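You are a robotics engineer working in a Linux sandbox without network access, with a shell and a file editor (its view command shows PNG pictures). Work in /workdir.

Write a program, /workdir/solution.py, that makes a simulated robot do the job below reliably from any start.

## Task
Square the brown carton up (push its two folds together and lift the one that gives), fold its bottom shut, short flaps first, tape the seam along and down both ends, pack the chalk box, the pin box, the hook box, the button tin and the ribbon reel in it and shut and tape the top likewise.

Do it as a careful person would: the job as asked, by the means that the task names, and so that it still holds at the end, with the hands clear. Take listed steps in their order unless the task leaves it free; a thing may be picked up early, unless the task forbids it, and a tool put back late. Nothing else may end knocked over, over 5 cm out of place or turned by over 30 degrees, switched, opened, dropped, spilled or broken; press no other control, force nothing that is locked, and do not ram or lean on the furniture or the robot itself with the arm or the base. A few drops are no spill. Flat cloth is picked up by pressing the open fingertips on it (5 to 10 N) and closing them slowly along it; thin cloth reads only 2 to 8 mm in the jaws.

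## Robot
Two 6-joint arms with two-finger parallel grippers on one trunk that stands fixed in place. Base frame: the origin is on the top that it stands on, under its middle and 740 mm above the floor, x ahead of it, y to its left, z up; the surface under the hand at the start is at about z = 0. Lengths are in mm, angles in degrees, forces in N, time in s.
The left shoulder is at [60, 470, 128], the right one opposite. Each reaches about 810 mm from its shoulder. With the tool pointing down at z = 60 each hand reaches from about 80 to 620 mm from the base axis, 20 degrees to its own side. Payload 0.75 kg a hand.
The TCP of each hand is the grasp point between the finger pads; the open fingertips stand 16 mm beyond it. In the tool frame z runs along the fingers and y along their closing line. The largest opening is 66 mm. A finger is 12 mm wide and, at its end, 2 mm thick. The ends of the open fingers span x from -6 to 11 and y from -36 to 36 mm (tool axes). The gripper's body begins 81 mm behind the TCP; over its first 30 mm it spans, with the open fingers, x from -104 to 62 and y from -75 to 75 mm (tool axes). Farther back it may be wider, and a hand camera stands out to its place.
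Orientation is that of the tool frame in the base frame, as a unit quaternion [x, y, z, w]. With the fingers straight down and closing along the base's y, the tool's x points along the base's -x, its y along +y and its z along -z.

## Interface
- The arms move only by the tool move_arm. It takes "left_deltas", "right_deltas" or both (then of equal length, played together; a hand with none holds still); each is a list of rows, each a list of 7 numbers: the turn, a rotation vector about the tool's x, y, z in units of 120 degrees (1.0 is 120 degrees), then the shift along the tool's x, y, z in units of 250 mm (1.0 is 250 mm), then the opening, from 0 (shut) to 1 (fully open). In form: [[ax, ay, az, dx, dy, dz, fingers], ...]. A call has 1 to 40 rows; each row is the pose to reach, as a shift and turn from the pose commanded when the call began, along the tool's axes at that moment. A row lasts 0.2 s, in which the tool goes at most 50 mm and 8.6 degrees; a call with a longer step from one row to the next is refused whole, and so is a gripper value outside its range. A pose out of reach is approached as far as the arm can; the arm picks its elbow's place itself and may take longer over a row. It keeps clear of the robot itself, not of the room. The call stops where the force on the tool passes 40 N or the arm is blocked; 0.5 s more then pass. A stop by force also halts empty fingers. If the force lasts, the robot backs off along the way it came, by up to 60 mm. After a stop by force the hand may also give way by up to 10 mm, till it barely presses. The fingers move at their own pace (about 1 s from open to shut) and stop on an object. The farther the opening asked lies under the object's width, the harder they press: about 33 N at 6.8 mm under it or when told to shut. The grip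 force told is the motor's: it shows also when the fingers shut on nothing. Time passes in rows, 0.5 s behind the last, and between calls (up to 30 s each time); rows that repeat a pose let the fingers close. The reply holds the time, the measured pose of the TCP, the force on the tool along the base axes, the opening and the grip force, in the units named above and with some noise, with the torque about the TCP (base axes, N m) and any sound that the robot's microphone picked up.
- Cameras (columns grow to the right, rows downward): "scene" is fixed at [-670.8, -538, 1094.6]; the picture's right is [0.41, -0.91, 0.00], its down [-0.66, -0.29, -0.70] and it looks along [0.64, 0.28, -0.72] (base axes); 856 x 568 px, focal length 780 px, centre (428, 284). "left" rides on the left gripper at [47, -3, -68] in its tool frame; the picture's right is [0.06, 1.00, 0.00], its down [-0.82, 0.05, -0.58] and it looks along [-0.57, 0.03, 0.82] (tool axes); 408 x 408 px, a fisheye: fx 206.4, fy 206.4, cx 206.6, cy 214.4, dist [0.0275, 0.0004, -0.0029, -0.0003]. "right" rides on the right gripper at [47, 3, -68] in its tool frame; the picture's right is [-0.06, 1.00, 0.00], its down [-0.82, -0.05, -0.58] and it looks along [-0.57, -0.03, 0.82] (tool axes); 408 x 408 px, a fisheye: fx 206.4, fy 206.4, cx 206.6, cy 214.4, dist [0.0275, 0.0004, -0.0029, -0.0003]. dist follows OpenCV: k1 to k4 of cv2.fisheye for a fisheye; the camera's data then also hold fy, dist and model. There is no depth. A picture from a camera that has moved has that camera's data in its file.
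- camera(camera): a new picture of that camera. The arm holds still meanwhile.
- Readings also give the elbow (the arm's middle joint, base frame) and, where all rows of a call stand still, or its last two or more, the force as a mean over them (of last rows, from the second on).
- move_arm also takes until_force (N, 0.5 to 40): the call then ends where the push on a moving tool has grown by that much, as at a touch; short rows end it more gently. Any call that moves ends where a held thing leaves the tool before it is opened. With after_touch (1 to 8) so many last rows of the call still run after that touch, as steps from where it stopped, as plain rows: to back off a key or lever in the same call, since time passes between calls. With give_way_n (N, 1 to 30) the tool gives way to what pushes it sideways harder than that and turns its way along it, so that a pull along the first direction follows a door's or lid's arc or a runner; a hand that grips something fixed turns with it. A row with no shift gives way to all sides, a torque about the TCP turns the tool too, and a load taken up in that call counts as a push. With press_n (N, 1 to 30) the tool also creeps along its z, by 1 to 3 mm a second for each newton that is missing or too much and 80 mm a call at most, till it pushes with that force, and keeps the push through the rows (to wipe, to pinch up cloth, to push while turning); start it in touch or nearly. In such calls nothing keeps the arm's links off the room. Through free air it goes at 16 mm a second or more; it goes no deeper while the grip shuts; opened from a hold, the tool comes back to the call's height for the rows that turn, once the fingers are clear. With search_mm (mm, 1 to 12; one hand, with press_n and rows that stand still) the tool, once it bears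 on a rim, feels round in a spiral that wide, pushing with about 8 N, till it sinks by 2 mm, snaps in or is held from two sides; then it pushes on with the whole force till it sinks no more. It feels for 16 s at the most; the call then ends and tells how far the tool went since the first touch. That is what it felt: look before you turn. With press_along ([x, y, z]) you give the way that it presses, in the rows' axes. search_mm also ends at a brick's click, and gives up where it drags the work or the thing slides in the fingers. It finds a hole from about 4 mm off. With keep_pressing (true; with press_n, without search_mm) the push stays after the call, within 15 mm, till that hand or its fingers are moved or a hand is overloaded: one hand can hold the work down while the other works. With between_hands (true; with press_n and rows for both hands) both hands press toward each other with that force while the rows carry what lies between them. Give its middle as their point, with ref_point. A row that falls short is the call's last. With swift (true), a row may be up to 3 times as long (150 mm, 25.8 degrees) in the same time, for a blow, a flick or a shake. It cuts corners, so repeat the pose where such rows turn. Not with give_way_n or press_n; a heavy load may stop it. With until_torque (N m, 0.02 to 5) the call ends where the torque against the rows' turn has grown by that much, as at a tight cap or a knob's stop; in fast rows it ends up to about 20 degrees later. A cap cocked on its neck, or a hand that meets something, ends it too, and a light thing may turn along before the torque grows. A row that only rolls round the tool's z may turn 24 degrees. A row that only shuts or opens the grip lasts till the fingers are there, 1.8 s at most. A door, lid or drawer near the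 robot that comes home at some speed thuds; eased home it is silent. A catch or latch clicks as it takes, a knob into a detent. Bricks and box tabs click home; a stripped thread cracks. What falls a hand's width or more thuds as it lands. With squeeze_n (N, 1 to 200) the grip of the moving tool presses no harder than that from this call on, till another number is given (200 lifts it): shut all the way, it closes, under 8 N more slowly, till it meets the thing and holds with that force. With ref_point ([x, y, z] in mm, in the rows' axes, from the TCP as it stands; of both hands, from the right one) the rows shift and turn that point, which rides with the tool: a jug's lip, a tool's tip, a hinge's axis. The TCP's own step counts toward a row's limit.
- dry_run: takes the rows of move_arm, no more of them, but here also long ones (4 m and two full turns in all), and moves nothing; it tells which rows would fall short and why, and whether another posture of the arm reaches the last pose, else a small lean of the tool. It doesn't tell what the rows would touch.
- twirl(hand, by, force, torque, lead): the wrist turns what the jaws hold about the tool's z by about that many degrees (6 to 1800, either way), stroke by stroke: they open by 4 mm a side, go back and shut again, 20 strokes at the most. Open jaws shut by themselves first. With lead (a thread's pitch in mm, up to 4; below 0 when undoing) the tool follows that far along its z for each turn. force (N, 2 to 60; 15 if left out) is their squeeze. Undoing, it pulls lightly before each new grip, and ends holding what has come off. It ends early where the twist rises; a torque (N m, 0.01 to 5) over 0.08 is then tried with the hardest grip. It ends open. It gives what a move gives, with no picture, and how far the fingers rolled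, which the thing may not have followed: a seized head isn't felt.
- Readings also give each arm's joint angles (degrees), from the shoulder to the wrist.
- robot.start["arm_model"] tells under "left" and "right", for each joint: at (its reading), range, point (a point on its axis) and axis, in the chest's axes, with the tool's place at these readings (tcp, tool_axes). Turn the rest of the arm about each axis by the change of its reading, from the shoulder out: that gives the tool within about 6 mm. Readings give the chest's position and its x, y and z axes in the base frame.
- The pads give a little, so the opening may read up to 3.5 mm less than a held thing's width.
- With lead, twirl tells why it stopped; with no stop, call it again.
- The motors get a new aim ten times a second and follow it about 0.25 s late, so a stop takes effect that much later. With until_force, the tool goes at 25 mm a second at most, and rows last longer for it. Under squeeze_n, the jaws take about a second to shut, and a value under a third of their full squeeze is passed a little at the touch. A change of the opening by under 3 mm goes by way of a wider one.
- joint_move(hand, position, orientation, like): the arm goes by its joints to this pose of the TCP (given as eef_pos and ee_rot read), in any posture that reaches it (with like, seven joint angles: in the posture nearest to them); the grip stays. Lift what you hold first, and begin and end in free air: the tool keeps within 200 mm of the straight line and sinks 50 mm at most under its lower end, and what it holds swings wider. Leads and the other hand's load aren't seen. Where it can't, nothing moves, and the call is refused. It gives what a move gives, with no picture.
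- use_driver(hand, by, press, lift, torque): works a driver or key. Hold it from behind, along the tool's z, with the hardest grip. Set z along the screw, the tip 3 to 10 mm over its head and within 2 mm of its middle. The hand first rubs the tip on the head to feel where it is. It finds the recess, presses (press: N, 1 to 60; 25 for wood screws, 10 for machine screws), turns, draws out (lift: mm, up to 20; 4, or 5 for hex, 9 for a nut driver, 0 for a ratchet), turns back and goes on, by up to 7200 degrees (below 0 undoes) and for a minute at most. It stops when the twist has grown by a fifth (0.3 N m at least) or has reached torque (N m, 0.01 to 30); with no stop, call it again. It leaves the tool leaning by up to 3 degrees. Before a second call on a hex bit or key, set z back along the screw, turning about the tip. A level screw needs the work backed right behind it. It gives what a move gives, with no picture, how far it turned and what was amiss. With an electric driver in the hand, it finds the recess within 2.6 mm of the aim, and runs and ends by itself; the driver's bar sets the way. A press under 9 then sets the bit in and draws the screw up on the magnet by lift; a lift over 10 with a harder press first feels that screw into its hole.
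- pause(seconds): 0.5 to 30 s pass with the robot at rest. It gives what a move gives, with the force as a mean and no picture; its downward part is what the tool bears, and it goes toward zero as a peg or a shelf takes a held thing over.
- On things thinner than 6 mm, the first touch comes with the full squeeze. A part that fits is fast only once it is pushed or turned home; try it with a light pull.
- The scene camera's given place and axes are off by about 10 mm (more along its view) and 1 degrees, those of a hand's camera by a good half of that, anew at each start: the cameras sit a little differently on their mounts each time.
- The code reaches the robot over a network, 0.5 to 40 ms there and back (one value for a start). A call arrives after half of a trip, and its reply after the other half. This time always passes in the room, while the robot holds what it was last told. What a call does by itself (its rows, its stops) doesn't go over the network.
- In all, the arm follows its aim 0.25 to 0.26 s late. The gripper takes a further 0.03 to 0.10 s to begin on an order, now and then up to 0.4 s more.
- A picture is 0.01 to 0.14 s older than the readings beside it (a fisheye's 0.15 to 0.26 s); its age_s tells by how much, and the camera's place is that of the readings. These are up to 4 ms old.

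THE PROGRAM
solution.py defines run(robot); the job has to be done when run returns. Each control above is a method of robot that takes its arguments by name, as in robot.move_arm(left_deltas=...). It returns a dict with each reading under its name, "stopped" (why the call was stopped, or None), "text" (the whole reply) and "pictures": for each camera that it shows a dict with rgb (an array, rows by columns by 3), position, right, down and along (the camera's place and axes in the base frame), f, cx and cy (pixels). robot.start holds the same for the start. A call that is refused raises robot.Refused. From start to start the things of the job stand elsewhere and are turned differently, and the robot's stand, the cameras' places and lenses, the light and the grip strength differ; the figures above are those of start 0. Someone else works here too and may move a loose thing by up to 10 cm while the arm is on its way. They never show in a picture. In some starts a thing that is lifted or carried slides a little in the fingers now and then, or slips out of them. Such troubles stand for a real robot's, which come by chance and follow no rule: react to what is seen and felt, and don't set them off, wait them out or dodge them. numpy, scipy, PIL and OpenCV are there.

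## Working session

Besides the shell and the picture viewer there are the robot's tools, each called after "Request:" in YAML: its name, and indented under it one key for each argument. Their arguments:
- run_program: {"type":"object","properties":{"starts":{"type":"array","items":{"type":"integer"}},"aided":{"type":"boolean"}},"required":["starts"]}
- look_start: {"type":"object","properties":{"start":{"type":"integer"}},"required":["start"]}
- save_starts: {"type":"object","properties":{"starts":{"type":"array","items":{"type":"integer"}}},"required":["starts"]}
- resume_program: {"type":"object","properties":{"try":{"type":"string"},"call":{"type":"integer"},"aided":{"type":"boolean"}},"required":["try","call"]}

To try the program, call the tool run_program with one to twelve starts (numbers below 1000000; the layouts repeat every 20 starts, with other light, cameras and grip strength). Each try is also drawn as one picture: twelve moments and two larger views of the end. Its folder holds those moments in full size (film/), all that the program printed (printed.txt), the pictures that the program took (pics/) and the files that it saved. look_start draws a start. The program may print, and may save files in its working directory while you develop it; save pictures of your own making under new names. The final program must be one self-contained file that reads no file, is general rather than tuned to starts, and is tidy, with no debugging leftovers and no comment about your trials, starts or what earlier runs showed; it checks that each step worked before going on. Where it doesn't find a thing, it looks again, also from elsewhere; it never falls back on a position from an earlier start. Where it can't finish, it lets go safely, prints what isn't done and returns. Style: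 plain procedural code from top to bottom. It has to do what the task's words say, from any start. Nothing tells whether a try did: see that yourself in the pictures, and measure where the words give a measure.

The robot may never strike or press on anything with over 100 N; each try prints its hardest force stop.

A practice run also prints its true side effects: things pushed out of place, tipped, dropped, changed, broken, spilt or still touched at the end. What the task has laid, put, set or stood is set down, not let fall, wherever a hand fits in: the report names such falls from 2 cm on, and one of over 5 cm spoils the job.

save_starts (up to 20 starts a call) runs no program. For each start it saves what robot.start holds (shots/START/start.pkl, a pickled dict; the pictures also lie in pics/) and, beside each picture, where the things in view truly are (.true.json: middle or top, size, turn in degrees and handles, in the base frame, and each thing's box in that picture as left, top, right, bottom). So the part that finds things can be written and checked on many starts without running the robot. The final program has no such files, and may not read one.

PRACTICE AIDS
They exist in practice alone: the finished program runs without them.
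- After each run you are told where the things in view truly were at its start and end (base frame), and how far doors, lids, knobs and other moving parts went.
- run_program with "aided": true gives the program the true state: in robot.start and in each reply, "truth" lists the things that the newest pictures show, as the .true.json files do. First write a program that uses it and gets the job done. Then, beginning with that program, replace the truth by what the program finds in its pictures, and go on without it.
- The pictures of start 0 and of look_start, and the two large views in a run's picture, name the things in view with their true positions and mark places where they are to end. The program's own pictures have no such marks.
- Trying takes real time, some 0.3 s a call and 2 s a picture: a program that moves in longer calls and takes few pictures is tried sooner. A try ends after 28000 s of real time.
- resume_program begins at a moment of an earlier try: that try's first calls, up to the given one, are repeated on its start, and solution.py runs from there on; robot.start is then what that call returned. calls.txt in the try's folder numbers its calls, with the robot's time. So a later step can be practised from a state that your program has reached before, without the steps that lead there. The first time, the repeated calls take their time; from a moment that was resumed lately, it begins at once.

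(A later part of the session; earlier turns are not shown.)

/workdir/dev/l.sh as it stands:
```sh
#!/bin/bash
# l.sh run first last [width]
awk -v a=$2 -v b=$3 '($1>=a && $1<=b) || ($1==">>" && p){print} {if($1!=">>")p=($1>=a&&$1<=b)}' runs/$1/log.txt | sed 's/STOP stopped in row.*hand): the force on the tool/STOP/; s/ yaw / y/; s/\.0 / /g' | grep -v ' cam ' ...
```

View /workdir/runs/075_start174/film.png

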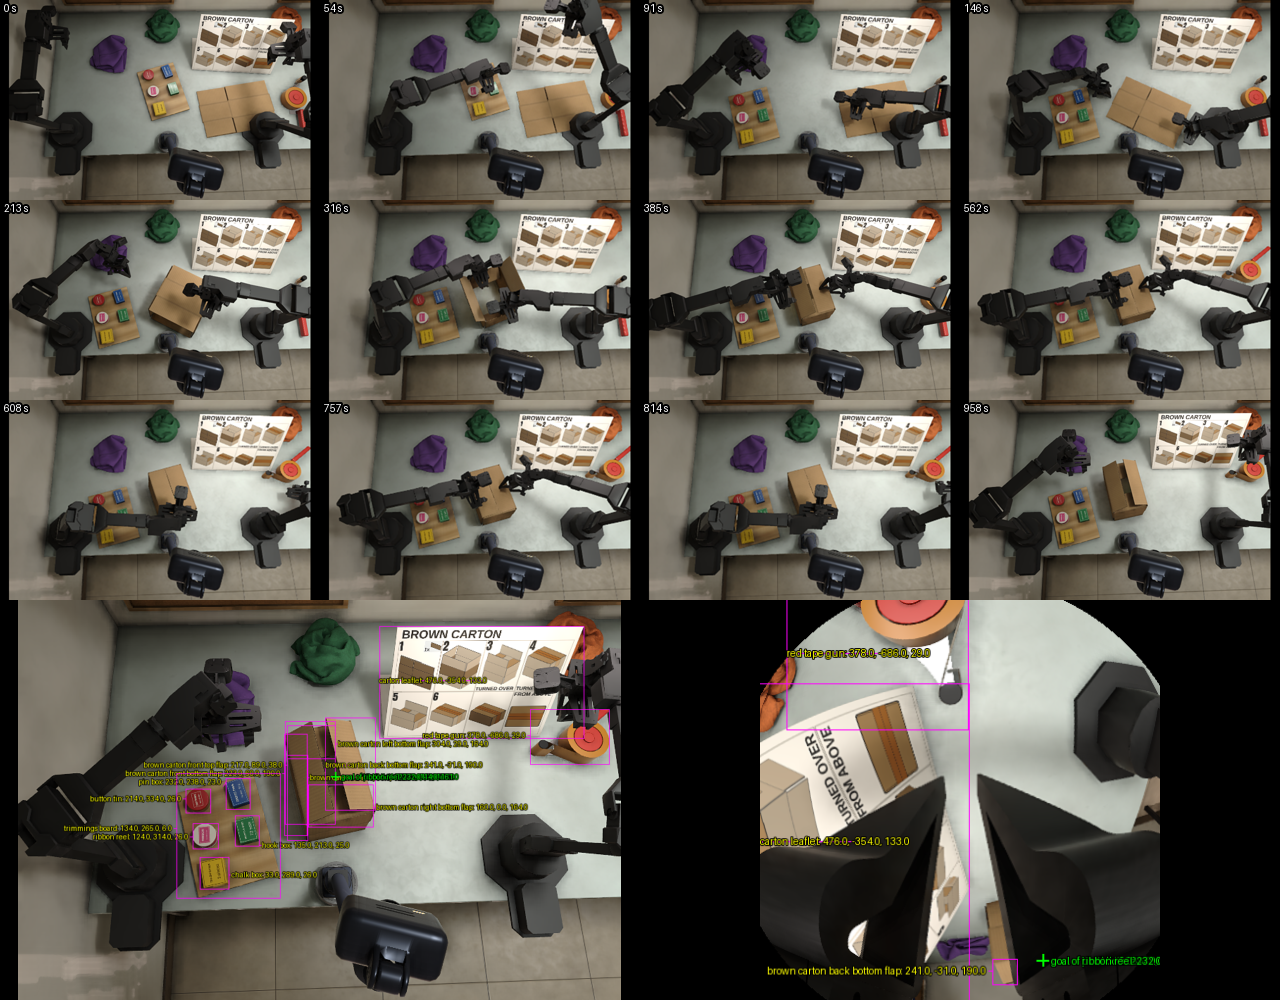

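```bash
cd /workdir && dev/l.sh 075_start174 266 306 200; grep -n 'see tape gun' runs/075_start174/log.txt | cut -c1-150; sed -n 1,200p dev/v.py | head -60
```

```text
266 take_gun t435 r 110,-679,159 e -52,7,-111 F 0,-2,1 w66 | c 209,-19,121 y15 v 0,0,-100 bB=86 fB=88 lB=90 lW=91  
267 take_gun dry every row is in reach
268 take_gun t436 r 110,-680,71 e -1,0,-88 F 0,0,1 w57 | c 209,-20,121 y15 v 0,0,-100 bB=86 fB=87 lB=90 lW=91  
269 take_gun t437 r 111,-680,68 e 1,0,-3 F 0,0,0 w57 | c 209,-20,121 y15 v 0,0,-100 bB=85 fB=87 lB=90 lW=91  
270 take_gun t438 r 111,-680,31 e 0,0,-38 F 0,0,2 w57 | c 209,-20,121 y15 v 0,0,-100 bB=85 fB=87 lB=90 lW=91  
271 take_gun t439 r 111,-681,29 e 0,-1,-2 F -1,-1,1 w57 | c 209,-20,121 y15 v 0,0,-100 bB=85 fB=87 lB=90 lW=91  
272 take_gun t442 r 111,-681,28 e 0,-1,-1 F 0,2,1 w22 | c 209,-20,121 y15 v 0,0,-100 bB=85 fB=87 lB=89 lW=91  
273 take_gun t445 r 111,-675,130 e 0,4,101 F 0,-1,-6 w22 | c 209,-20,121 y15 v 0,0,-100 bB=84 fB=86 lB=89 lW=91  
274 take_gun t446 r 111,-675,169 e 0,4,30 F 1,0,-6 w22 | c 209,-20,121 y15 v 0,0,-100 bB=84 fB=86 lB=89 lW=91  
>>   275 grip m0.75 val 14,4 roller 113,34,144 err -9,0,2 roller err -9,-2,4
276 take_gun t448 r 110,-678,289 e -2,1,110 F 1,0,-5 w22 | c 209,-20,121 y15 v 0,0,-100 bB=84 fB=86 lB=89 lW=91  
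277 take_gun t453 r 306,-554,357 e 195,125,58 F 2,-1,1 w0 | c 209,-20,122 y15 v 0,0,-100 bB=84 fB=86 lB=89 lW=91 STOP stopped in row 22 (right hand): the held thing left the tool 
>> !277 take_gun stopped in row 22 (right hand): the held thing left the tool; the commanded pose is now the measured one 
>> PRINT 277 Setback: a thing has slipped from the right hand.
278 withdraw t454 r 306,-554,356 e 0,0,0 F 0,0,0 w14 | c 209,-20,122 y15 v 0,0,-100 bB=83 fB=85 lB=89 lW=91  
279 withdraw t455 r 304,-554,375 e -2,1,18 F -1,0,-2 w14 | c 209,-20,122 y15 v 0,0,-100 bB=83 fB=85 lB=89 lW=91  
280 withdraw t456 r 304,-554,375 e -2,1,-2 F -2,0,-2 w14 | c 209,-20,122 y15 v 0,0,-100 bB=83 fB=85 lB=89 lW=91  
281 see_gun t458 r 152,-681,269 e -154,-127,-108 F 0,-3,2 w66 | c 209,-20,122 y15 v 0,0,-100 bB=83 fB=85 lB=89 lW=91  
283 see_gun t464 r 270,-695,267 e 120,-15,-3 F -1,2,-1 w66 | c 209,-20,122 y15 v 0,0,-100 bB=82 fB=84 lB=89 lW=91  
>>   284 see tape gun err -238,102,37 m0.62 pics 2 val  true  BAD
285 take_gun t472 r 255,-645,157 e -18,51,-109 F 1,-1,0 w66 | c 209,-20,122 y15 v 0,0,-100 bB=81 fB=83 lB=89 lW=91  
286 take_gun dry every row is in reach
287 take_gun t473 r 255,-644,71 e 2,0,-88 F 1,-1,1 w58 | c 209,-20,122 y15 v 0,0,-100 bB=81 fB=83 lB=89 lW=90  
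288 take_gun t474 r 252,-644,68 e -3,0,-3 F 0,1,0 w58 | c 209,-20,122 y15 v 0,0,-100 bB=81 fB=83 lB=89 lW=90  
289 take_gun t475 r 254,-647,29 e 1,-2,-40 F 0,0,1 w58 | c 209,-20,122 y15 v 0,0,-100 bB=80 fB=83 lB=89 lW=90  
290 take_gun t476 r 253,-644,27 e -2,3,-2 F 1,-1,0 w58 | c 209,-20,122 y15 v 0,0,-100 bB=80 fB=83 lB=89 lW=90  
291 take_gun t480 r 252,-642,26 e -1,2,-3 F 1,-1,0 w0 | c 209,-20,122 y15 v 0,0,-100 bB=80 fB=82 lB=89 lW=90  
>> PRINT 291 Setback: the hand has not got the tape gun.
292 withdraw t481 r 252,-643,27 e 0,-1,0 F 1,-1,0 w14 | c 209,-20,122 y15 v 0,0,-100 bB=80 fB=82 lB=89 lW=90  
293 withdraw t484 r 248,-639,220 e -3,3,194 F -1,-1,-2 w14 | c 209,-20,122 y15 v 0,0,-100 bB=80 fB=82 lB=89 lW=90  
294 withdraw t484 r 248,-639,220 e -3,3,-6 F 0,-1,-1 w14 | c 209,-20,122 y15 v 0,0,-100 bB=80 fB=82 lB=89 lW=90  
295 see_gun t490 r 148,-676,268 e -104,-34,42 F 0,2,-3 w66 | c 209,-20,122 y15 v 0,0,-100 bB=80 fB=82 lB=89 lW=90  
297 see_gun t495 r 269,-691,264 e 119,-11,-6 F -2,2,0 w66 | c 209,-19,122 y15 v 0,0,-100 bB=79 fB=82 lB=89 lW=90  
>>   298 see tape gun err -236,64,53 m0.63 pics 2 val  true  BAD
299 take_gun t503 r 257,-666,159 e -16,29,-107 F 1,-1,1 w66 | c 209,-19,122 y15 v 0,0,-100 bB=79 fB=81 lB=89 lW=91  
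300 take_gun dry every row is in reach
301 take_gun t504 r 257,-666,73 e 0,2,-86 F 1,0,1 w58 | c 209,-19,122 y15 v 0,0,-100 bB=79 fB=81 lB=89 lW=91  
302 take_gun t505 r 258,-667,67 e 1,0,-6 F 0,0,1 w58 | c 209,-19,122 y15 v 0,0,-100 bB=79 fB=81 lB=89 lW=91  
303 take_gun t506 r 259,-670,29 e 2,-1,-40 F 0,-1,2 w58 | c 209,-19,122 y15 v 0,0,-100 bB=79 fB=81 lB=89 lW=91  
304 take_gun t507 r 257,-667,27 e -2,2,-2 F 0,0,0 w58 | c 209,-19,122 y15 v 0,0,-100 bB=79 fB=81 lB=89 lW=91  
305 take_gun t510 r 257,-667,27 e 0,2,-2 F 0,0,0 w0 | c 209,-19,122 y15 v 0,0,-100 bB=79 fB=81 lB=89 lW=91  
>> PRINT 305 Setback: the hand has not got the tape gun.
306 withdraw t512 l 129,-38,198 e 0,0,0 F 0,2,4 w64 | r 257,-667,27 e -1,0,0 F 0,0,0 w14 | c 209,-17,121 y15 v 0,0,-100 bB=76 fB=80 lB=89 lW=90  
296:>>   251 see tape gun err -4,0,0 m0.82 pics 1 val  true 
311:>>   265 see tape gun err -4,0,1 m0.83 pics 1 val  true 
334:>>   284 see tape gun err -238,102,37 m0.62 pics 2 val  true  BAD
350:>>   298 see tape gun err -236,64,53 m0.63 pics 2 val  true  BAD
404:>>   342 see tape gun err -237,76,48 m0.58 pics 2 val  true  BAD
420:>>   356 see tape gun err -237,107,34 m0.64 pics 2 val  true  BAD
437:>>   372 see tape gun err -238,75,47 m0.60 pics 2 val  true  BAD
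455:>>   388 see tape gun err -238,69,50 m0.50 pics 3 val  true  BAD
514:>>   437 see tape gun err -237,64,52 m0.50 pics 5 val  true  BAD
532:>>   453 see tape gun err -237,65,51 m0.52 pics 3 val  true  BAD
576:>>   493 see tape gun err -113,221,-45 m0.58 pics 2 val  true  BAD
"""offline helpers for perception"""
import sys,pickle,glob,cv2,numpy as np,time,os
sys.path.insert(0,'/workdir/dev')
import chk
g=chk.load('src/p1.py','src/p2.py','src/p3.py'); globals().update(g)
w=open('/workdir/dev/w.py').read(); exec(w[w.index("MP={"):w.index("def cstate")]); exec(w[w.index("def tsleeve"):w.index("#ENDHELP")])
def load(run):
    """pictures of a run; sets rig.mount and rig.error"""
    f=f'/workdir/runs/{run}/pics.pkl'; E=pickle.load(open(f,'rb')) if os.path.exists(f) else []; f=f'/workdir/runs/{run}/rig.pkl'
    for e in E:
        if e['pic']['rgb'].ndim<3: e['pic']['rgb']=cv2.imdecode(e['pic']['rgb'],1)
    if os.path.exists(f):
        m,rig.error=pickle.load(open(f,'rb')); rig.mount={h:Pose(*v) for h,v in m.items()}
    else:
        rig.error={h:np.zeros(12) for h in SHOULDER}; rig.mount={}
        for e in E[:2]:
            h=e['cam']; rig.reading=e['read']; t=pose_of(h); c=camera_pose(e['pic']); rig.mount[h]=Pose(t.R.T@(c.p-t.p),t.R.T@c.R)
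    return E
def V(e): return corrected(view_of(e['pic'],e['cam']),rig.error[e['cam']])
def draw(e,view,faces,im=None,col=(0,255,0),k=2):
    if im is None: im=cv2.resize(e['pic']['rgb'][:,:,::-1],None,fx=k,fy=k,interpolation=cv2.INTER_CUBIC)
    if len(faces):
        p,a,vis,sil=rims_from(view.p,faces)
        for u,s in zip(project(view,p[vis]),sil[vis]): cv2.circle(im,tuple(((u+0.5)*k).astype(int)),1,col if s else (255,0,255),-1)
    return im
def sheet(ims,cols,out='/tmp/s.png',crop=None):
    if crop: ims=[i[crop[0]:crop[1],crop[2]:crop[3]] for i in ims]
    ims=ims+[ims[0]*0]*(-len(ims)%cols); cv2.imwrite(out,np.vstack([np.hstack(ims[i:i+cols]) for i in range(0,len(ims),cols)]))
def I(v): return ' '.join(f'{x:5.1f}' for x in v)
def runs(pat): return sorted(f.split('/')[-2] for f in glob.glob(f'/workdir/runs/{pat}/calls.pkl'))
```

```bash
cd /workdir && cat src/p2.py
```

```text
# ---------------------------------------------------------------- finding a shape in pictures

View = namedtuple('View', 'p R hand focal centre dist hsv shades hidden')
Paint = namedtuple('Paint', 'hue spread saturation pale', defaults=[False])
Fit = namedtuple('Fit', 'pose values match')


def view_of(shot, hand):
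    """A hand camera's picture, white-balanced on its grey parts. The black robot hides what is behind it."""
    rgb = cv2.GaussianBlur(shot['rgb'].astype(np.float32), (0, 0), 0.7)
    top = rgb.max(axis=2)
    grey = rgb[(rgb.min(axis=2) > 0.78 * top) & (top > 70) & (top < 252)]
    white = np.median(grey, axis=0) if len(grey) > 500 else np.full(3, 150, np.float32)
    rgb *= 1 + (white.mean() / white - 1) * np.clip((258 - top[..., None]) / 20, 0, 1)
    light = rgb.mean(axis=2, keepdims=True)
    hsv = cv2.cvtColor(rgb, cv2.COLOR_RGB2HSV)
    black = (top < 75) & (np.ptp(rgb, axis=2) < 9 + 0.2 * top)
    return View(*camera_pose(shot), hand, np.array([shot['f'], shot['fy']]), np.array([shot['cx'], shot['cy']]), shot['dist'], hsv,
                np.dstack([(rgb - light) / (light + 25), 0.6 * np.log(light + 25)]),
                cv2.morphologyEx(black.astype(np.float32), cv2.MORPH_OPEN, np.ones((5, 5))))


def corrected(view, error):
    """The camera where it truly stands, given the errors of its arm."""
    mount = rig.mount[view.hand]
    R = view.R @ mount.R.T
    tool = bent(view.hand, Pose(view.p - R @ mount.p, R), error[:6])
    return view._replace(p=local(tool, *(mount.p + error[9:])), R=tool.R @ turn_by(error[6:9]) @ mount.R)


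def fisheye(view, angle):
    return angle * np.polyval([*view.dist[::-1], 1], angle ** 2)


def project(view, points):
    ray = (points - view.p) @ view.R
    aside = np.hypot(ray[..., 0], ray[..., 1]) + 1e-9
    return view.centre + view.focal * ray[..., :2] * (fisheye(view, np.arctan2(aside, ray[..., 2])) / aside)[..., None]


def improved(misfit, change, doubt, weight, blur):
    """One robust least-squares step for unknowns that are each doubted by so much. Also returns the misfit that remains."""
    gaps = misfit(change)
    slopes = np.array([(misfit(change + nudged) - gaps) * 100 for nudged in np.diag(doubt / 100)]).T
    step = np.zeros(len(doubt))
    for _ in range(6):
        trust = weight / (1 + ((gaps + slopes @ step) / blur) ** 2) ** 2 / max(1, blur / 2) ** 2
        step = -np.linalg.solve(slopes.T * trust @ slopes + np.eye(len(doubt)), slopes.T * trust @ gaps + change / doubt)
    return change + step * doubt, gaps + slopes @ step


def sample(image, pixels, outside=0.):
    flat = pixels.reshape(-1, pixels.shape[-2], 2).astype(np.float32)
    parts = [cv2.remap(image, flat[first:first + 30000], None, cv2.INTER_LINEAR, borderValue=outside)
             for first in range(0, len(flat), 30000)]
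    return np.concatenate(parts).reshape(pixels.shape[:-1] + image.shape[2:])


def painted(view, paint):
    """1 where a picture has that colour, 0 where it has another and 0.5 where it is hidden."""
    hue, saturation = view.hsv[..., 0], view.hsv[..., 1]
    share = (np.clip((paint.spread - np.abs(wrapped(hue - paint.hue))) / 4 + 0.5, 0, 1)
             * np.clip(3 * saturation / paint.saturation - 2, 0, 1))
    if paint.pale:
        share = np.maximum(share, np.clip(3 - saturation / 0.06, 0, 1))
    return np.where(view.hidden > 0, 0.5, share).astype(np.float32)


def rim_points(faces):
    """Points along the sides of convex faces, and the step from each to the next."""
    points, steps = [], []
    for face in faces:
        count = 40 // len(face)
        sides = np.roll(face, -1, axis=0) - face
        points.append((face + sides * (np.arange(count)[:, None, None] + 0.5) / count).reshape(-1, 3))
        steps.append(np.tile(sides / count, (count, 1)))
    return np.vstack(points), np.vstack(steps)


def first_hit(faces, eye, points):
    """How far towards each point a line of sight meets the nearest face: 1 at the point, infinite for none."""
    nearest = np.full(len(points), np.inf)
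    for face in faces:
        normal = np.cross(face[1] - face[0], face[2] - face[1])
        share = (face[0] - eye) @ normal / ((points - eye) @ normal + 1e-9)
        inward = np.cross(normal, np.roll(face, -1, axis=0) - face)
        inside = ((eye + share[:, None] * (points - eye)) @ inward.T >= (face * inward).sum(axis=1)).all(axis=1)
        nearest = np.where(inside & (share > 0), np.minimum(nearest, share), nearest)
    return nearest


def rims_from(eye, faces):
    """The rim points; across each a unit vector, outwards on the silhouette; which are visible, and which on the silhouette."""
    points, steps = rim_points(faces)
    across = np.cross(steps, points - eye)
    across /= np.linalg.norm(across, axis=1, keepdims=True) + 1e-9
    distance = np.linalg.norm(points - eye, axis=1)
    visible = first_hit(faces, eye, points) > 1 - 4 / distance
    ahead, behind = (np.isfinite(first_hit(faces, eye, points + across * side * distance[:, None] / 150)) for side in (1, -1))
    return points, np.where(ahead[:, None], -across, across), visible, visible & (ahead != behind)


def posed(pose, faces):
    return [pose.p + np.asarray(face, float) @ pose.R.T for face in faces]


def search(views, faces, paint, near, reach, swivel, step=10):
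    """Tries level shifts and turns of a pose for that colour inside the shape's silhouette and another outside."""
    offsets = np.arange(-reach, reach + 1, step)
    shifts = np.array([[x, y, 0.] for x in offsets for y in offsets])
    probes = []
    for view in views:
        points, outwards, _, silhouette = rims_from(view.p, posed(near, faces))
        points, outwards = points[silhouette], outwards[silhouette]
        inner = np.vstack([points - outwards * step * 0.8, (points + points.mean(axis=0)) / 2])
        probes.append((view, cv2.GaussianBlur(painted(view, paint), (0, 0), 2), inner - near.p, points + outwards * step - near.p))
    best = (-np.inf, near)
    for angle in np.arange(-swivel, swivel + 1, 6):
        R = turn(Z, angle)
        score = np.mean([sign * sample(mask, project(view, near.p + shifts[:, None] + part @ R.T), 0.5).mean(axis=1)
                         for view, mask, inner, outer in probes for sign, part in ((2, inner), (-2, outer))], axis=0)
        if score.max() > best[0]:
            best = (score.max(), Pose(near.p + shifts[score.argmax()], R @ near.R))
    return best[1]


def edges_near(view, mask, faces, blur):
    """For each rim point: the pixel of the likeliest edge across it, that direction, the edge's strength, and its weight."""
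    points, across, visible, silhouette = rims_from(view.p, faces)
    pixels = project(view, points)
    along = project(view, points + rim_points(faces)[1] * 0.1) - pixels
    spacing = np.linalg.norm(along, axis=1, keepdims=True) + 1e-9
    normal = along[:, ::-1] * [1, -1] / spacing
    normal *= np.sign(((project(view, points + across) - pixels) * normal).sum(axis=1, keepdims=True))
    offsets = np.arange(-2.5 * blur - 3, 2.5 * blur + 3.1, 0.5)
    lines = pixels[:, None] + normal[:, None] * offsets[:, None]
    shades, colour = sample(view.shades, lines), sample(mask, lines)
    strength = np.linalg.norm(shades[:, 8:-4] - shades[:, 4:-8], axis=2)
    strength = strength / (strength + 0.1)
    strength[silhouette] *= np.clip(0.4 + 0.8 * (colour[:, :-12] - colour[:, 12:]), 0.1, 1.2)[silhouette]
    hidden = cv2.dilate(sample(view.hidden, lines, 1.), np.ones((1, 13)))[:, 6:-6]
    score = strength * (hidden < 0.3) * np.exp(-0.5 * (offsets[6:-6] / blur) ** 2)
    peak = (strength >= cv2.dilate(strength, np.ones((1, 5)))) * score
    best = peak.argmax(axis=1)
    weight = (silhouette if blur > 5 else visible) * (hidden[:, hidden.shape[1] // 2] < 0.3) * np.minimum(1, 2 * spacing[:, 0])
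    rows = np.arange(len(points))
    return lines[rows, best + 6], normal, peak[rows, best], weight


def refine(views, shape, paint, near, values=(), doubt=(), blurs=(9, 6, 4, 3, 2, 1.5, 1.5)):
    """Lays a shape's rims on the pictures' edges by its level pose and its own values. The match is the share that fits."""
    def state(change):
        return Pose(near.p + level(change), turn(Z, change[2]) @ near.R), np.add(values, change[3:])

    def faces(change):
        pose, own = state(change)
        return posed(pose, shape(*own))

    def misfit(change):
        points = rim_points(faces(change))[0]
        return ((np.concatenate([project(view, points) for view in views]) - targets) * normals).sum(axis=1)

    masks = [painted(view, paint) for view in views]
    change = np.zeros(3 + len(values))
    for blur in blurs:
        found = [edges_near(view, mask, faces(change), blur) for view, mask in zip(views, masks)]
        targets, normals, strength, weight = map(np.concatenate, zip(*found))
        change, gaps = improved(misfit, change, np.array([40., 40., 20., *doubt]), weight * strength, blur)
    return Fit(*state(change), weight @ ((strength > 0.2) & (np.abs(gaps) < 1.5)) / (weight.sum() + 5))


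def colour_patch(views, paint, near, reach):
    """The middle of the best lone patch of a colour, about as big as a fist, on the level of a point."""
    offsets = np.arange(-reach - 80, reach + 81, 4.)
    grid = near + X * offsets[:, None, None] + Y * offsets[None, :, None]
    shares = np.array([sample(painted(view, paint), project(view, grid), 0.5) for view in views])
    share = (shares * (shares != 0.5)).sum(axis=0) / ((shares != 0.5).sum(axis=0) + 0.2)
    score = (cv2.GaussianBlur(share, (0, 0), 4) - 1.5 * cv2.GaussianBlur(share, (0, 0), 10))[20:-20, 20:-20]
    return grid[20:-20, 20:-20][np.unravel_index(score.argmax(), score.shape)]


# ---------------------------------------------------------------- measuring the arms' errors

# joint angles from which the hand cameras see the bench and the room, with the wrists turned every way
SURVEY = [(5, 5, 60, 35, 110, 20), (20, -10, 75, 25, 100, 45), (30, -15, 90, 40, 70, 60), (40, 10, 60, 0, 118, 140),
          (45, 15, 50, 20, 118, 70), (50, -10, 80, 0, 90, 0), (55, -10, 90, -40, 65, -30), (55, -5, 70, -30, 100, -70),
          (60, 10, 60, 10, 112, -40), (35, 5, 55, -20, 115, -40)]
ARM_DOUBT = np.array([0.7, 0.5, 0.5, 2.3, 1.8, 2., 0.5, 0.5, 0.5, 4., 4., 7.])


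def look(hand):
    reply = rig.robot.camera(camera=hand)
    listen(reply)
    return corrected(view_of(reply['pictures'][hand], hand), rig.error[hand])


def landmarks(view):
    """The picture's distinctive spots: their directions in the camera's axes and their descriptions."""
    grey = np.clip((view.shades[..., 3] - 1.95) * 175, 0, 255).astype(np.uint8)
    clear = (cv2.dilate(view.hidden, np.ones((7, 7))) == 0).astype(np.uint8)
    spots, marks = cv2.SIFT_create(700, contrastThreshold=0.02, enable_precise_upscale=True).detectAndCompute(grey, clear)
    flat = (np.array([spot.pt for spot in spots]) - view.centre) / view.focal
    radius, angles = np.linalg.norm(flat, axis=1) + 1e-9, np.linspace(0, 1.6, 400)
    angle = np.interp(radius, fisheye(view, angles), angles)
    return np.column_stack([flat * (np.sin(angle) / radius)[:, None], np.cos(angle)]), np.sqrt(marks / marks.sum(axis=1, keepdims=True))


def shared_landmarks(views):
    """For each spot that shows in two pictures: the numbers of the pictures, and its direction in each."""
    found = [landmarks(view) for view in views]
    pairs, directions = [], []
    for i, j in combinations(range(len(views)), 2):
        (rays, marks), (other_rays, other_marks) = found[i], found[j]
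        one, other, baseline = rays @ views[i].R.T, other_rays @ views[j].R.T, unit(views[j].p - views[i].p)
        plane = np.cross(baseline, one)
        may_meet = ((np.abs(plane @ other.T) < 0.2 * np.linalg.norm(plane, axis=1, keepdims=True))
                    & ((one @ baseline)[:, None] > other @ baseline - 0.2) & (one @ other.T > 0))
        unlike = np.sqrt(np.abs(2 - 2 * may_meet * (marks @ other_marks.T)))
        best, (least, second) = unlike.argmin(axis=1), np.partition(unlike, 1, axis=1)[:, :2].T
        sure = (least < np.minimum(0.75 * second, 0.45)) & (unlike.argmin(axis=0)[best] == np.arange(len(best)))
        pairs += [(i, j)] * sure.sum()
        directions += zip(rays[sure], other_rays[best[sure]])
    return np.array(pairs), np.array(directions)


def arm_errors(views):
    """The errors under which the lines of sight to shared spots meet, and how many of them then do."""
    pairs, directions = shared_landmarks(views)

    def misfit(change):
        cameras = [corrected(view, change[:12] if view.hand == LEFT else change[12:]) for view in views]
        places, axes = np.array([camera.p for camera in cameras])[pairs], np.array([camera.R for camera in cameras])[pairs]
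        rays = np.einsum('nvij,nvj->nvi', axes, directions)
        planes = np.cross((places[:, 1] - places[:, 0])[:, None], rays)
        return views[0].focal[0] * (planes[:, 0] * rays[:, 1]).sum(axis=1) / np.linalg.norm(planes, axis=(1, 2))

    change = np.zeros(24)
    for blur in (20, 12, 8, 5, 3, 2, 1.5, 1, 0.7, 0.7):
        change, gaps = improved(misfit, change, np.tile(ARM_DOUBT, 2), 0.6, blur)
    return {LEFT: change[:12], RIGHT: change[12:]}, np.abs(gaps) < 1


def calibrate():
    """Finds the errors of the joints and camera mounts from a look round."""
    nudge(RIGHT, Z * (345 - rig.aim[RIGHT].p[2]))
    views = []
    for change in (0, [-4, 0, 0, 5, -8, -15]):
        for q in SURVEY:
            swing(**{hand: pose_for(hand, np.add(q, change)) for hand in SHOULDER}, hold=2)
            views += [look(hand) for hand in SHOULDER]
        errors, met = arm_errors(views)
        if met.sum() > 1000 and met.mean() > 0.5:
            rig.error = errors
            rig.aim = {hand: bent(hand, pose, errors[hand][:6]) for hand, pose in rig.aim.items()}
            return
    raise Trouble('the pictures do not tell where the hands truly are')


# ---------------------------------------------------------------- the things

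HALF_LENGTH, HALF_WIDTH, FLAP = 114., 79., 75.  # the carton from outside
BOTTOM_UP, UPRIGHT = 121., 48.  # height of the walls' middle
SHORT_CREASE, LONG_CREASE, LID = 41.5, 45.5, 49.  # above the walls' middle
UP, SHUT = (0, 0, 0, 0), (88, 88, 92, 92)  # angles of the left, right, far and near flap
FLAP_STATES = [UP, (-40, -40, 0, 0), (-40, -40, 45, 45), (-40, -40, 92, 92), (50, 50, 92, 92), SHUT]
BOARD = np.array([135., 100., 12.])  # half length, half width, height
GUN_HEIGHT = 29.
GUN_GRIP = 50.  # ahead of the handle's middle; a drooping gun then comes to rest with its handle under the hand's bracket
HUB, ROLLER = np.array([131., 26.5, 0.]), np.array([236., -34., GUN_HEIGHT])  # from the middle of the gun's handle
GUN_PLATE = np.array([[57., -14., 1.], [240., -35., 1.], [161., 42., 1.], [57., 42., 1.]])
BROWN, RED, GUN_COLOURS = Paint(33, 14, 0.2), Paint(0, 15, 0.25), Paint(18, 30, 0.6)
Item = namedtuple('Item', 'length width height round paint')
ITEMS = {'chalk box': Item(62., 55., 28., False, Paint(52, 10, 0.2)), 'button tin': Item(56., 56., 28., True, RED),
         'hook box': Item(60., 45., 25., False, Paint(145, 30, 0.15)), 'ribbon reel': Item(56., 56., 28., True, Paint(318, 28, 0.17, pale=True)),
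         'pin box': Item(66., 42., 22., False, Paint(215, 25, 0.2))}


def oblong(first, last, half_width, *heights):
    return [np.array([[first, -half_width, z], [last, -half_width, z], [last, half_width, z], [first, half_width, z]]) for z in heights]


def disc(centre, radius, *heights):
    return [np.array([[centre[0] + radius * cos(angle), centre[1] + radius * sin(angle), z] for angle in range(0, 360, 18)])
            for z in heights]


def board_shape():
    return oblong(-BOARD[0], BOARD[0], BOARD[1], 0, BOARD[2])


def item_shape(size):
    if size.round:
        return disc(Z, size.width / 2, 0, size.height)
    return oblong(-size.length / 2, size.length / 2, size.width / 2, 0, size.height)


def gun_shape(neck=70):
    """The red hub and handle, then the roll of tape."""
    return disc(HUB, 37.3, 54.3) + oblong(-60, neck, 11, 20, 38) + disc(HUB, 53.5, 4, 54)


def sleeve_shape(angle):
    """The carton lying on a long wall, its short walls at an angle to it."""
    lean = 150 * np.array([cos(angle), 0, sin(angle)]) + Z * 4
    ends = np.array([[-112., 0, 2], [112., 0, 2]])
    ring = [ends[0], ends[1], ends[1] + lean, ends[0] + lean, ends[0]]
    return [np.array([one - Y * 119, other - Y * 119, other + Y * 119, one + Y * 119]) for one, other in zip(ring, ring[1:])]


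def carton_shape(middle, shear, left, right, far, near):
    """The standing carton with its upper flaps at these angles: 0 is upright and 90 shut."""
    across = np.array([sin(shear), cos(shear), 0])
    faces = []
    for out, along, crease, angle in ((across * 78, X * 113, LONG_CREASE, left), (-across * 78, X * 113, LONG_CREASE, right),
                                      (X * 113, across * 78, SHORT_CREASE, far), (-X * 113, across * 78, SHORT_CREASE, near)):
        top, inwards = out + Z * (middle + crease + 1), -unit(out - unit(along) * (out @ unit(along)))
        faces.append(np.array([out - along, out + along, top + along, top - along]))
        tip, along = top + (FLAP + 1) * (Z * cos(angle) + inwards * sin(angle)), along - unit(along) * 4
        faces.append(np.array([top - along, top + along, tip + along, tip - along]))
    return faces


def fit_board(views, near, reach, swivel):
    return refine(views, board_shape, BROWN, search(views, board_shape(), BROWN, near, reach, swivel))


def fit_item(views, name, near, reach):
    """Finds it by its colour, which its sides may lack in the shade."""
    size = ITEMS[name]
    shape, colour = item_shape(size), size.paint._replace(pale=False)
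    starts = [Pose(colour_patch(views, colour, near.p + Z * size.height, reach) - Z * size.height, near.R)]
    if not size.round:
        found = [search(views, faces, colour, starts[0], 16, 90, 4) for faces in (shape, shape[1:])]
        starts = [Pose(pose.p, turn(Z, angle) @ pose.R) for pose in found for angle in (0, 90)]
    return max((refine(views, lambda: shape, size.paint, pose, blurs=(5, 4, 3, 2, 1.5, 1.5)) for pose in starts), key=lambda fit: fit.match)


def fit_sleeve(views, near, reach, swivel, angles):
    return max((refine(views, sleeve_shape, BROWN, search(views, sleeve_shape(angle), BROWN, near, reach, swivel), [angle], [angle / 8])
                for angle in angles), key=lambda fit: fit.match)


def fit_carton(views, near, reach, swivel, middle, flaps):
    def shape(*values):
        return carton_shape(middle, *values)

    return max((refine(views, shape, BROWN, search(views, shape(shear, *flaps), BROWN, near, reach, swivel), [shear, *flaps], [4, 10, 10, 10, 10])
                for shear in ((0, -12, 12) if flaps[2] < 45 else (0,))), key=lambda fit: fit.match)


def flap_angle(views, fit, middle, flap):
    """A flap's fitted angle, or quite another if its free rims clearly lie on edges only there."""
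    masks, rims = [painted(view, BROWN) for view in views], 80 * flap + 40 + np.flatnonzero(np.arange(40) % 4)

    def support(angle):
        faces = posed(fit.pose, carton_shape(middle, *np.where(np.arange(5) == flap + 1, angle, fit.values)))
        strength, weight = np.hstack([np.array(edges_near(view, mask, faces, 1.5)[2:])[:, rims] for view, mask in zip(views, masks)])
        return (strength @ weight + 2) / (weight.sum() + 8)

    fitted = fit.values[flap + 1]
    if support(fitted) > 0.43:
        return fitted
    other = max(range(-66, 130, 3), key=support)
    return other if support(other) > max(0.42, support(fitted) + 0.13) else fitted


def fit_gun(views, near, reach, swivel):
    """It should lie hub up. After a fall it may lie on its hub, with its steel plate hiding all of the roll but one side."""
    near = placed(*near.p[:2], yaw_of(near))
    pose = search(views, gun_shape()[:3], RED, near, reach, 2 * swivel)
    fits = [refine(views, gun_shape, RED, search(views, gun_shape()[:3], RED, pose, 12, 6, 4), blurs=(4, 3, 3, 2, 2, 1.5, 1.5))]
    if fits[0].match < 0.6:
        faces = [GUN_PLATE] + oblong(-60, 57, 11, 22, 46) + disc(HUB, 53.5, 4, 54)
        handle = search(views, oblong(-60, 57, 11, 34), RED, near, reach, 2 * swivel, 7)
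        for angle in (0, 180):
            fit = refine(views, lambda: faces, GUN_COLOURS, Pose(handle.p + Z * 56, turn(Z, angle) @ handle.R @ turn(X, 180)))
            roll, steel = (sample(painted(views[0], GUN_COLOURS._replace(saturation=0.35)), project(views[0], face)).mean()
                           for face in posed(fit.pose, disc(HUB + Y * 34, 12, 4) + disc(HUB - Y * 14, 18, 1)))
            fits.append(fit._replace(match=fit.match + 0.3 * (roll - 2 * steel) - 0.1))
    return max(fits, key=lambda fit: fit.match)


def gun_grasp(gun):
    ahead = gun.R[:, 0]
    return Pose(local(gun, GUN_GRIP, 0, GUN_HEIGHT), slanted(ahead, 39, ahead))


def fit_grip(view, tool):
    """The held gun's pose in the tool's frame. It may have drooped round the fingertips, or slid between them."""
    lying = placed(0, 0, 0)
    grasp = gun_grasp(lying)

    def drooped(angle, rise):
        return Pose(grasp.p + Z * rise - turn(Y, angle) @ grasp.p, turn(Y, angle))

    view = view._replace(**chained(grasp, inverse(tool), view)._asdict())
    best = max((refine([view], lambda *own: posed(drooped(*own), gun_shape(100)), GUN_COLOURS, lying, [angle, 0], [8, 4],
                       (20, 14, 9, 6, 4, 3, 2, 2)) for angle in (0, 7, 14)), key=lambda fit: fit.match)
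    return best._replace(pose=chained(inverse(grasp), best.pose, drooped(*best.values)))


# ---------------------------------------------------------------- looking

def viewpoint(hand, target, distance, slant, aside=0, camera_side=None):
    """A tool pose that looks at a point, slanted away from the shoulder as near to the wish as the arm allows, and from aside."""
    back = unit(level(SHOULDER[hand] - target))
    ahead = np.cross(Z, back) * MIRROR[hand]
    poses = []
    for change in sorted(range(-40, 41, 5), key=abs):
        R = pointing(-Z - back * tan(slant + change) - ahead * tan(aside), back if camera_side is None else camera_side)
        poses.append(Pose(target - R[:, 2] * distance, R))
    return max(poses, key=lambda pose: min(joint_room(hand, pose), 9))


def look_from(**poses):
    for hand in poses:
        rig.opening[hand] = FULL_OPENING
    swing(**poses, hold=2)
    return [look(hand) for hand in poses]


def see(name, take, fit, near, sure=True):
    """Fits a thing to pictures taken of its likely place. Where it isn't there, it searches widely and looks from elsewhere."""
    for aside in (0, 10, -8, 16, 4):
        views = take(near, aside)
        found = fit(views, near, 40, 18) if sure else None
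        if not sure or found.match < 0.65:
            wide = fit(views, near, 150, 60 if sure else 90)
            found = wide if not sure or wide.match > found.match + 0.1 else found
        if found.match > 0.5 and apart(found.pose, near)[0] < 70:
            return found, views
        if found.match > 0.4:
            near, sure = found.pose, True
    raise Trouble(f'the {name} is not to be seen')


def look_down_on(place, aside, distance=300):
    """Two pictures by the left hand, as a shiny top may glare in one."""
    return (look_from(left=viewpoint(LEFT, place.p, distance, -10, aside))
            + look_from(left=viewpoint(LEFT, place.p, distance, 10, aside + 15, X + Y)))


def on_board(board, point):
    return (np.abs((point - board.p) @ board.R)[:2] < BOARD[:2]).all()


def item_fitter(name, board):
    def fit(views, place, reach, swivel=0):
        item = fit_item(views, name, Pose(level(place.p) + Z * BOARD[2], place.R), reach)
        return item if on_board(board, item.pose.p) else fit_item(views, name, shifted(item.pose, -Z * BOARD[2]), 20)
    return fit


def see_item(name, near, board):
    return see(name, lambda place, aside: look_down_on(place, aside, 220), item_fitter(name, board), near)[0].pose


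def moved(view, items):
    """Those of the items that a picture clearly shows elsewhere, with their new poses."""
    fits = {name: fit_item([view], name, item, 100) for name, item in items.items()}
    return {name: fit.pose for name, fit in fits.items() if fit.match > 0.55 and apart(fit.pose, items[name])[0] > 15}


def see_goods(near, names, sure=True):
    """The board, and the named items on or beside it."""
    found, views = see('board', look_down_on, fit_board, near, sure)
    board, items = alike(found.pose, near), {}
    for name in names:
        found = item_fitter(name, board)(views, board, 240)
        items[name] = found.pose if found.match > 0.5 else see_item(name, found.pose if found.match > 0.3 else board, board)
    return board, items


def see_sleeve(near, angles, sure=True):
    """The lying carton, and the angle to which it is open."""
    def take(place, aside):
        spot = local(place, 60, 0, 70 * sin(angles[0]))
        return look_from(right=viewpoint(RIGHT, spot, 310, 0, aside, -X))

    found, _ = see('carton', take, lambda *where: fit_sleeve(*where, angles), near, sure)
    return found.pose, found.values[0]


def see_carton(near, middle, flaps, hands=(LEFT, RIGHT), taped=False):
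    """The standing carton, and the angles of its flaps, which need not be the expected ones."""
    def take(place, aside):
        return look_from(**{hand: viewpoint(hand, local(place, z=middle + 40), 280, 30, aside + 10) for hand in hands})

    def fit(*where):
        expected = fit_carton(*where, middle, flaps)
        others = [fit_carton(*where, middle, state) for state in FLAP_STATES if expected.match < 0.55]
        return max([expected] + others, key=lambda one: one.match)

    found, views = see('carton', take, fit, near)
    in_sight = 4 if found.values[2] < 40 else 2
    angles = [found.values[flap + 1] if taped else flap_angle(views, found, middle, flap) for flap in range(in_sight)]
    return found.pose, np.array(angles + list(SHUT[in_sight:]))


def see_gun(near, sure=True):
    def take(place, aside):
        return look_from(right=viewpoint(RIGHT, local(place, 100), 270, 0, aside))

    return see('tape gun', take, fit_gun, near, sure)[0].pose


def see_grip(known=None):
    """The held gun's pose in the tool's frame."""
    for _ in range(3):
        found = fit_grip(look(RIGHT), pose_of(RIGHT))
        if found.match > 0.42:
            return found.pose
        if known and width_of(RIGHT) > 15:
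            return known
        nudge(RIGHT, Z * 15, hold=2)
    raise Trouble('the tape gun is not in the hand')


def lies_in(box, name):
    """Whether an item's colour shows inside the carton."""
    view, = look_from(left=Pose(local(box, 0, 10, 215), slanted(-box.R[:, 1], 8, box.R[:, 1])))
    grid = box.p + np.array([[x, y, 55] for x in range(-104, 105, 4) for y in range(-72, 73, 4)]) @ box.R.T
    return (sample(painted(view, ITEMS[name].paint._replace(pale=False)), project(view, grid)) > 0.7).sum() > 12
```

```bash
cd /workdir && dev/l.sh 075_start177 368 400 200; dev/l.sh 075_start177 560 592 160 | grep -E '>>'; ls dev/*.py | tr '\n' ' '
```

```text
368 see_carton t585 l 210,129,390 e 6,1,-11 F 0,0,-1 w66 | r 203,-162,399 e 1,0,-2 F 0,1,2 w66 | c 200,-24,122 y15 v 0,0,-100 bB=90 fB=90 lB=90 lW=92 rB=90  
>>   370 see carton err 3,0,2 m0.55 pics 2 val 0,71,49,83,83 true 2 90 90 90 90
>>   flaps 71,49,92,92
371 end_views t614 l 312,162,294 e 107,34,-106 F -2,2,-2 w66 | r 73,-216,297 e -128,-54,-103 F 1,2,2 w66 | c 200,-24,122 y15 v 0,0,-100 bB=90 fB=90 lB=90 lW=92 rB=90  
372 end_views t616 l 353,122,207 e 40,-38,-94 F 0,0,1 w66 | r 14,-171,206 e -58,49,-95 F -1,0,2 w66 | c 200,-24,122 y15 v 0,0,-100 bB=90 fB=90 lB=90 lW=92 rB=90  
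375 end_views t618 l 316,161,285 e -37,41,74 F 1,0,-2 w66 | r 74,-217,291 e 62,-46,80 F 1,0,-1 w66 | c 200,-25,122 y15 v 0,0,-100 bB=90 fB=90 lB=90 lW=92 rB=90  
>> PRINT 375 Setback: the tape has not stuck all the way.
376 withdraw t619 l 316,161,286 e 0,0,1 F 1,-1,-2 w66 | r 74,-217,291 e 0,0,0 F 0,1,-2 w66 | c 200,-25,122 y15 v 0,0,-100 bB=90 fB=90 lB=90 lW=92 rB=90  
377 withdraw t620 l 314,164,316 e -2,3,31 F -2,2,-2 w66 | c 200,-25,122 y15 v 0,0,-100 bB=90 fB=90 lB=90 lW=92 rB=90  
378 withdraw t624 l 261,218,305 e -55,56,0 F 3,-2,2 w66 | c 200,-24,122 y15 v 0,0,-100 bB=90 fB=90 lB=90 lW=92 rB=90  
379 withdraw t625 r 74,-221,315 e 0,-4,24 F -1,-1,-2 w66 | c 200,-24,122 y15 v 0,0,-100 bB=90 fB=90 lB=90 lW=92 rB=90  
380 withdraw t626 r 74,-221,316 e 0,-4,5 F 0,-1,-2 w66 | c 200,-24,122 y15 v 0,0,-100 bB=90 fB=90 lB=90 lW=92 rB=90  
381 see_carton t629 l 199,125,400 e -61,-95,100 F 1,0,-1 w66 | r 200,-172,405 e 125,45,94 F -1,-1,-1 w66 | c 200,-24,122 y15 v 0,0,-100 bB=90 fB=90 lB=90 lW=92 rB=90  
>>   383 see carton err 2,0,1 m0.56 pics 2 val 1,71,72,93,91 true 2 90 90 90 90
>>   flaps 71,72,92,92
384 fold_long_flaps t662 r 252,-232,279 e 53,-68,-121 F 2,2,1 w66 | c 200,-24,122 y15 v 0,0,-100 bB=90 fB=90 lB=90 lW=92 rB=90  
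385 fold_long_flaps t663 r 252,-226,171 e -1,4,-105 F 0,0,1 w66 | c 200,-24,122 y15 v 0,0,-100 bB=90 fB=90 lB=90 lW=92 rB=90  
386 fold_long_flaps t664 r 249,-223,160 e -3,3,-11 F 0,-1,2 w66 | c 200,-24,122 y15 v 0,0,-100 bB=90 fB=90 lB=90 lW=92 rB=90  
387 fold_long_flaps t671 r 210,-88,155 e -41,135,-7 F 0,-2,8 w66 | c 200,-21,121 y15 v 0,0,-100 bB=90 fB=90 lB=90 lW=92 rB=90  
388 fold_long_flaps t671 r 209,-87,155 e -3,5,3 F 0,-2,12 w66 | c 199,-19,121 y15 v 0,0,-100 bB=90 fB=90 lB=90 lW=92 rB=90  
389 fold_long_flaps t672 r 209,-87,154 e -3,5,6 F 0,0,15 w66 | c 199,-19,121 y15 v 0,0,-100 bB=90 fB=90 lB=90 lW=92 rB=90  
390 fold_long_flaps t674 l 150,145,299 e -53,21,-101 F 1,-2,2 w66 | c 199,-19,121 y15 v 0,0,-100 bB=90 fB=90 lB=90 lW=92 rB=90  
391 fold_long_flaps t675 l 152,140,188 e 1,-7,-104 F 1,-1,1 w66 | c 199,-19,121 y15 v 0,0,-100 bB=90 fB=90 lB=90 lW=92 rB=90  
392 fold_long_flaps t676 l 153,139,177 e 1,-1,-11 F -1,1,2 w66 | c 199,-19,121 y15 v 0,0,-100 bB=90 fB=90 lB=90 lW=92 rB=90  
393 fold_long_flaps t682 l 192,13,187 e 39,-127,10 F -2,5,14 w66 | c 200,-20,121 y15 v 0,0,-100 bB=90 fB=90 lB=90 lW=92 rB=90  
394 fold_long_flaps t688 l 192,13,187 e 2,-3,9 F -1,2,13 w66 | r 210,-88,154 e -3,5,9 F 0,-4,16 w66 | c 200,-20,121 y15 v 0,0,-100 bB=90 fB=90 lB=90 lW=92 rB=90  
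395 fold_long_flaps t690 l 178,65,252 e -13,50,74 F 1,-3,1 w66 | c 200,-20,121 y15 v 0,0,-100 bB=90 fB=90 lB=90 lW=92 rB=90  
>> 384-396 fold_long_flaps t690 c 200,-20,121 y15 v 0,0,-100 bB=90 fB=90 lB=90 lW=92 rB=90
397 see_carton t692 l 205,119,396 e 31,51,136 F -2,2,-2 w66 | c 200,-20,121 y15 v 0,0,-100 bB=90 fB=90 lB=90 lW=92 rB=90  
>>   398 see carton err 2,-2,0 m0.83 pics 1 val -2,52,85,92,90 true 2 90 90 90 90
>>   flaps 52,85,92,92
399 hold_long_flaps t695 l 111,8,270 e -93,-112,-130 F 0,4,-3 w50 | c 200,-20,121 y15 v 0,0,-100 bB=90 fB=90 lB=90 lW=92 rB=90  
400 hold_long_flaps t696 l 116,-6,249 e 4,-15,-29 F -1,0,2 w50 | c 200,-20,121 y15 v 0,0,-100 bB=90 fB=90 lB=90 lW=92 rB=90  
>>   561 lies_in chalk box True true True 0,-33,18 102 [4.0, 32.0]
>>   565 see board err 2,-2,0 m0.90 pics 2 val  true 
>>   565 item button tin err 3,-3,0 m0.68
>>   565 item hook box err 2,-3,0 m0.92
>>   565 item ribbon reel err 1,-2,0 m0.78
>>   565 item pin box err 3,-2,1 m0.81
>>   569 item button tin err 2,-3,0 m0.76
>>   569 see button tin err 2,-3,0 m0.76 pics 2 val  true 
>>   573 item button tin err 1,-3,0 m0.37
>>   573 item hook box err -8,-16,89 m0.59 BAD
>>   573 item ribbon reel err -15,3,0 m0.06 BAD
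>>   573 item pin box err -1,-2,0 m0.72
>> PRINT 573 Setback: an item has been moved.
>>   582 see board err 2,-2,0 m0.90 pics 2 val  true 
>>   582 item button tin err 3,-3,0 m0.66
>>   582 item hook box err 2,-3,0 m0.89
>>   582 item ribbon reel err 2,-2,0 m0.78
>>   582 item pin box err 3,-3,1 m0.78
>>   586 item button tin err 2,-3,0 m0.77
>>   586 see button tin err 2,-3,0 m0.77 pics 2 val  true 
>>   590 item button tin err 1,-3,0 m0.38
>>   590 item hook box err -8,-17,89 m0.58 BAD
>>   590 item ribbon reel err -15,4,0 m0.03 BAD
>>   590 item pin box err -1,-2,0 m0.74
>> PRINT 590 Setback: an item has been moved.
dev/c1.py dev/c2.py dev/c3.py dev/c4.py dev/cal.py dev/cal2.py dev/cal3.py dev/cam.py dev/chk.py dev/col.py dev/e1.py dev/e10.py dev/e11.py dev/e12.py dev/e13.py dev/e14.py dev/e15.py dev/e16.py dev/e17.py dev/e18.py dev/e19.py dev/e2.py dev/e20.py dev/e21.py dev/e22.py dev/e23.py dev/e24.py dev/e25.py dev/e26.py dev/e27.py dev/e3.py dev/e4.py dev/e5.py dev/e6.py dev/e7.py dev/e8.py dev/e9.py dev/ed.py dev/ev.py dev/f1.py dev/f2.py dev/f3.py dev/f4.py dev/fake.py dev/gun.py dev/gun2.py dev/gun3.py dev/gun4.py dev/gun5.py dev/gun6.py dev/gun7.py dev/gun8.py dev/hh.py dev/it.py dev/jump.py dev/lay.py dev/li.py dev/li2.py dev/li3.py dev/li4.py dev/li5.py dev/li6.py dev/lib0.py dev/lib1.py dev/mont.py dev/moved.py dev/p2_look.py dev/p2_old.py dev/q.py dev/rel.py dev/sa.py dev/sc.py dev/sf.py dev/sf2.py dev/sf3.py dev/sheet.py dev/t.py dev/t1.py dev/v.py dev/w.py 
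```

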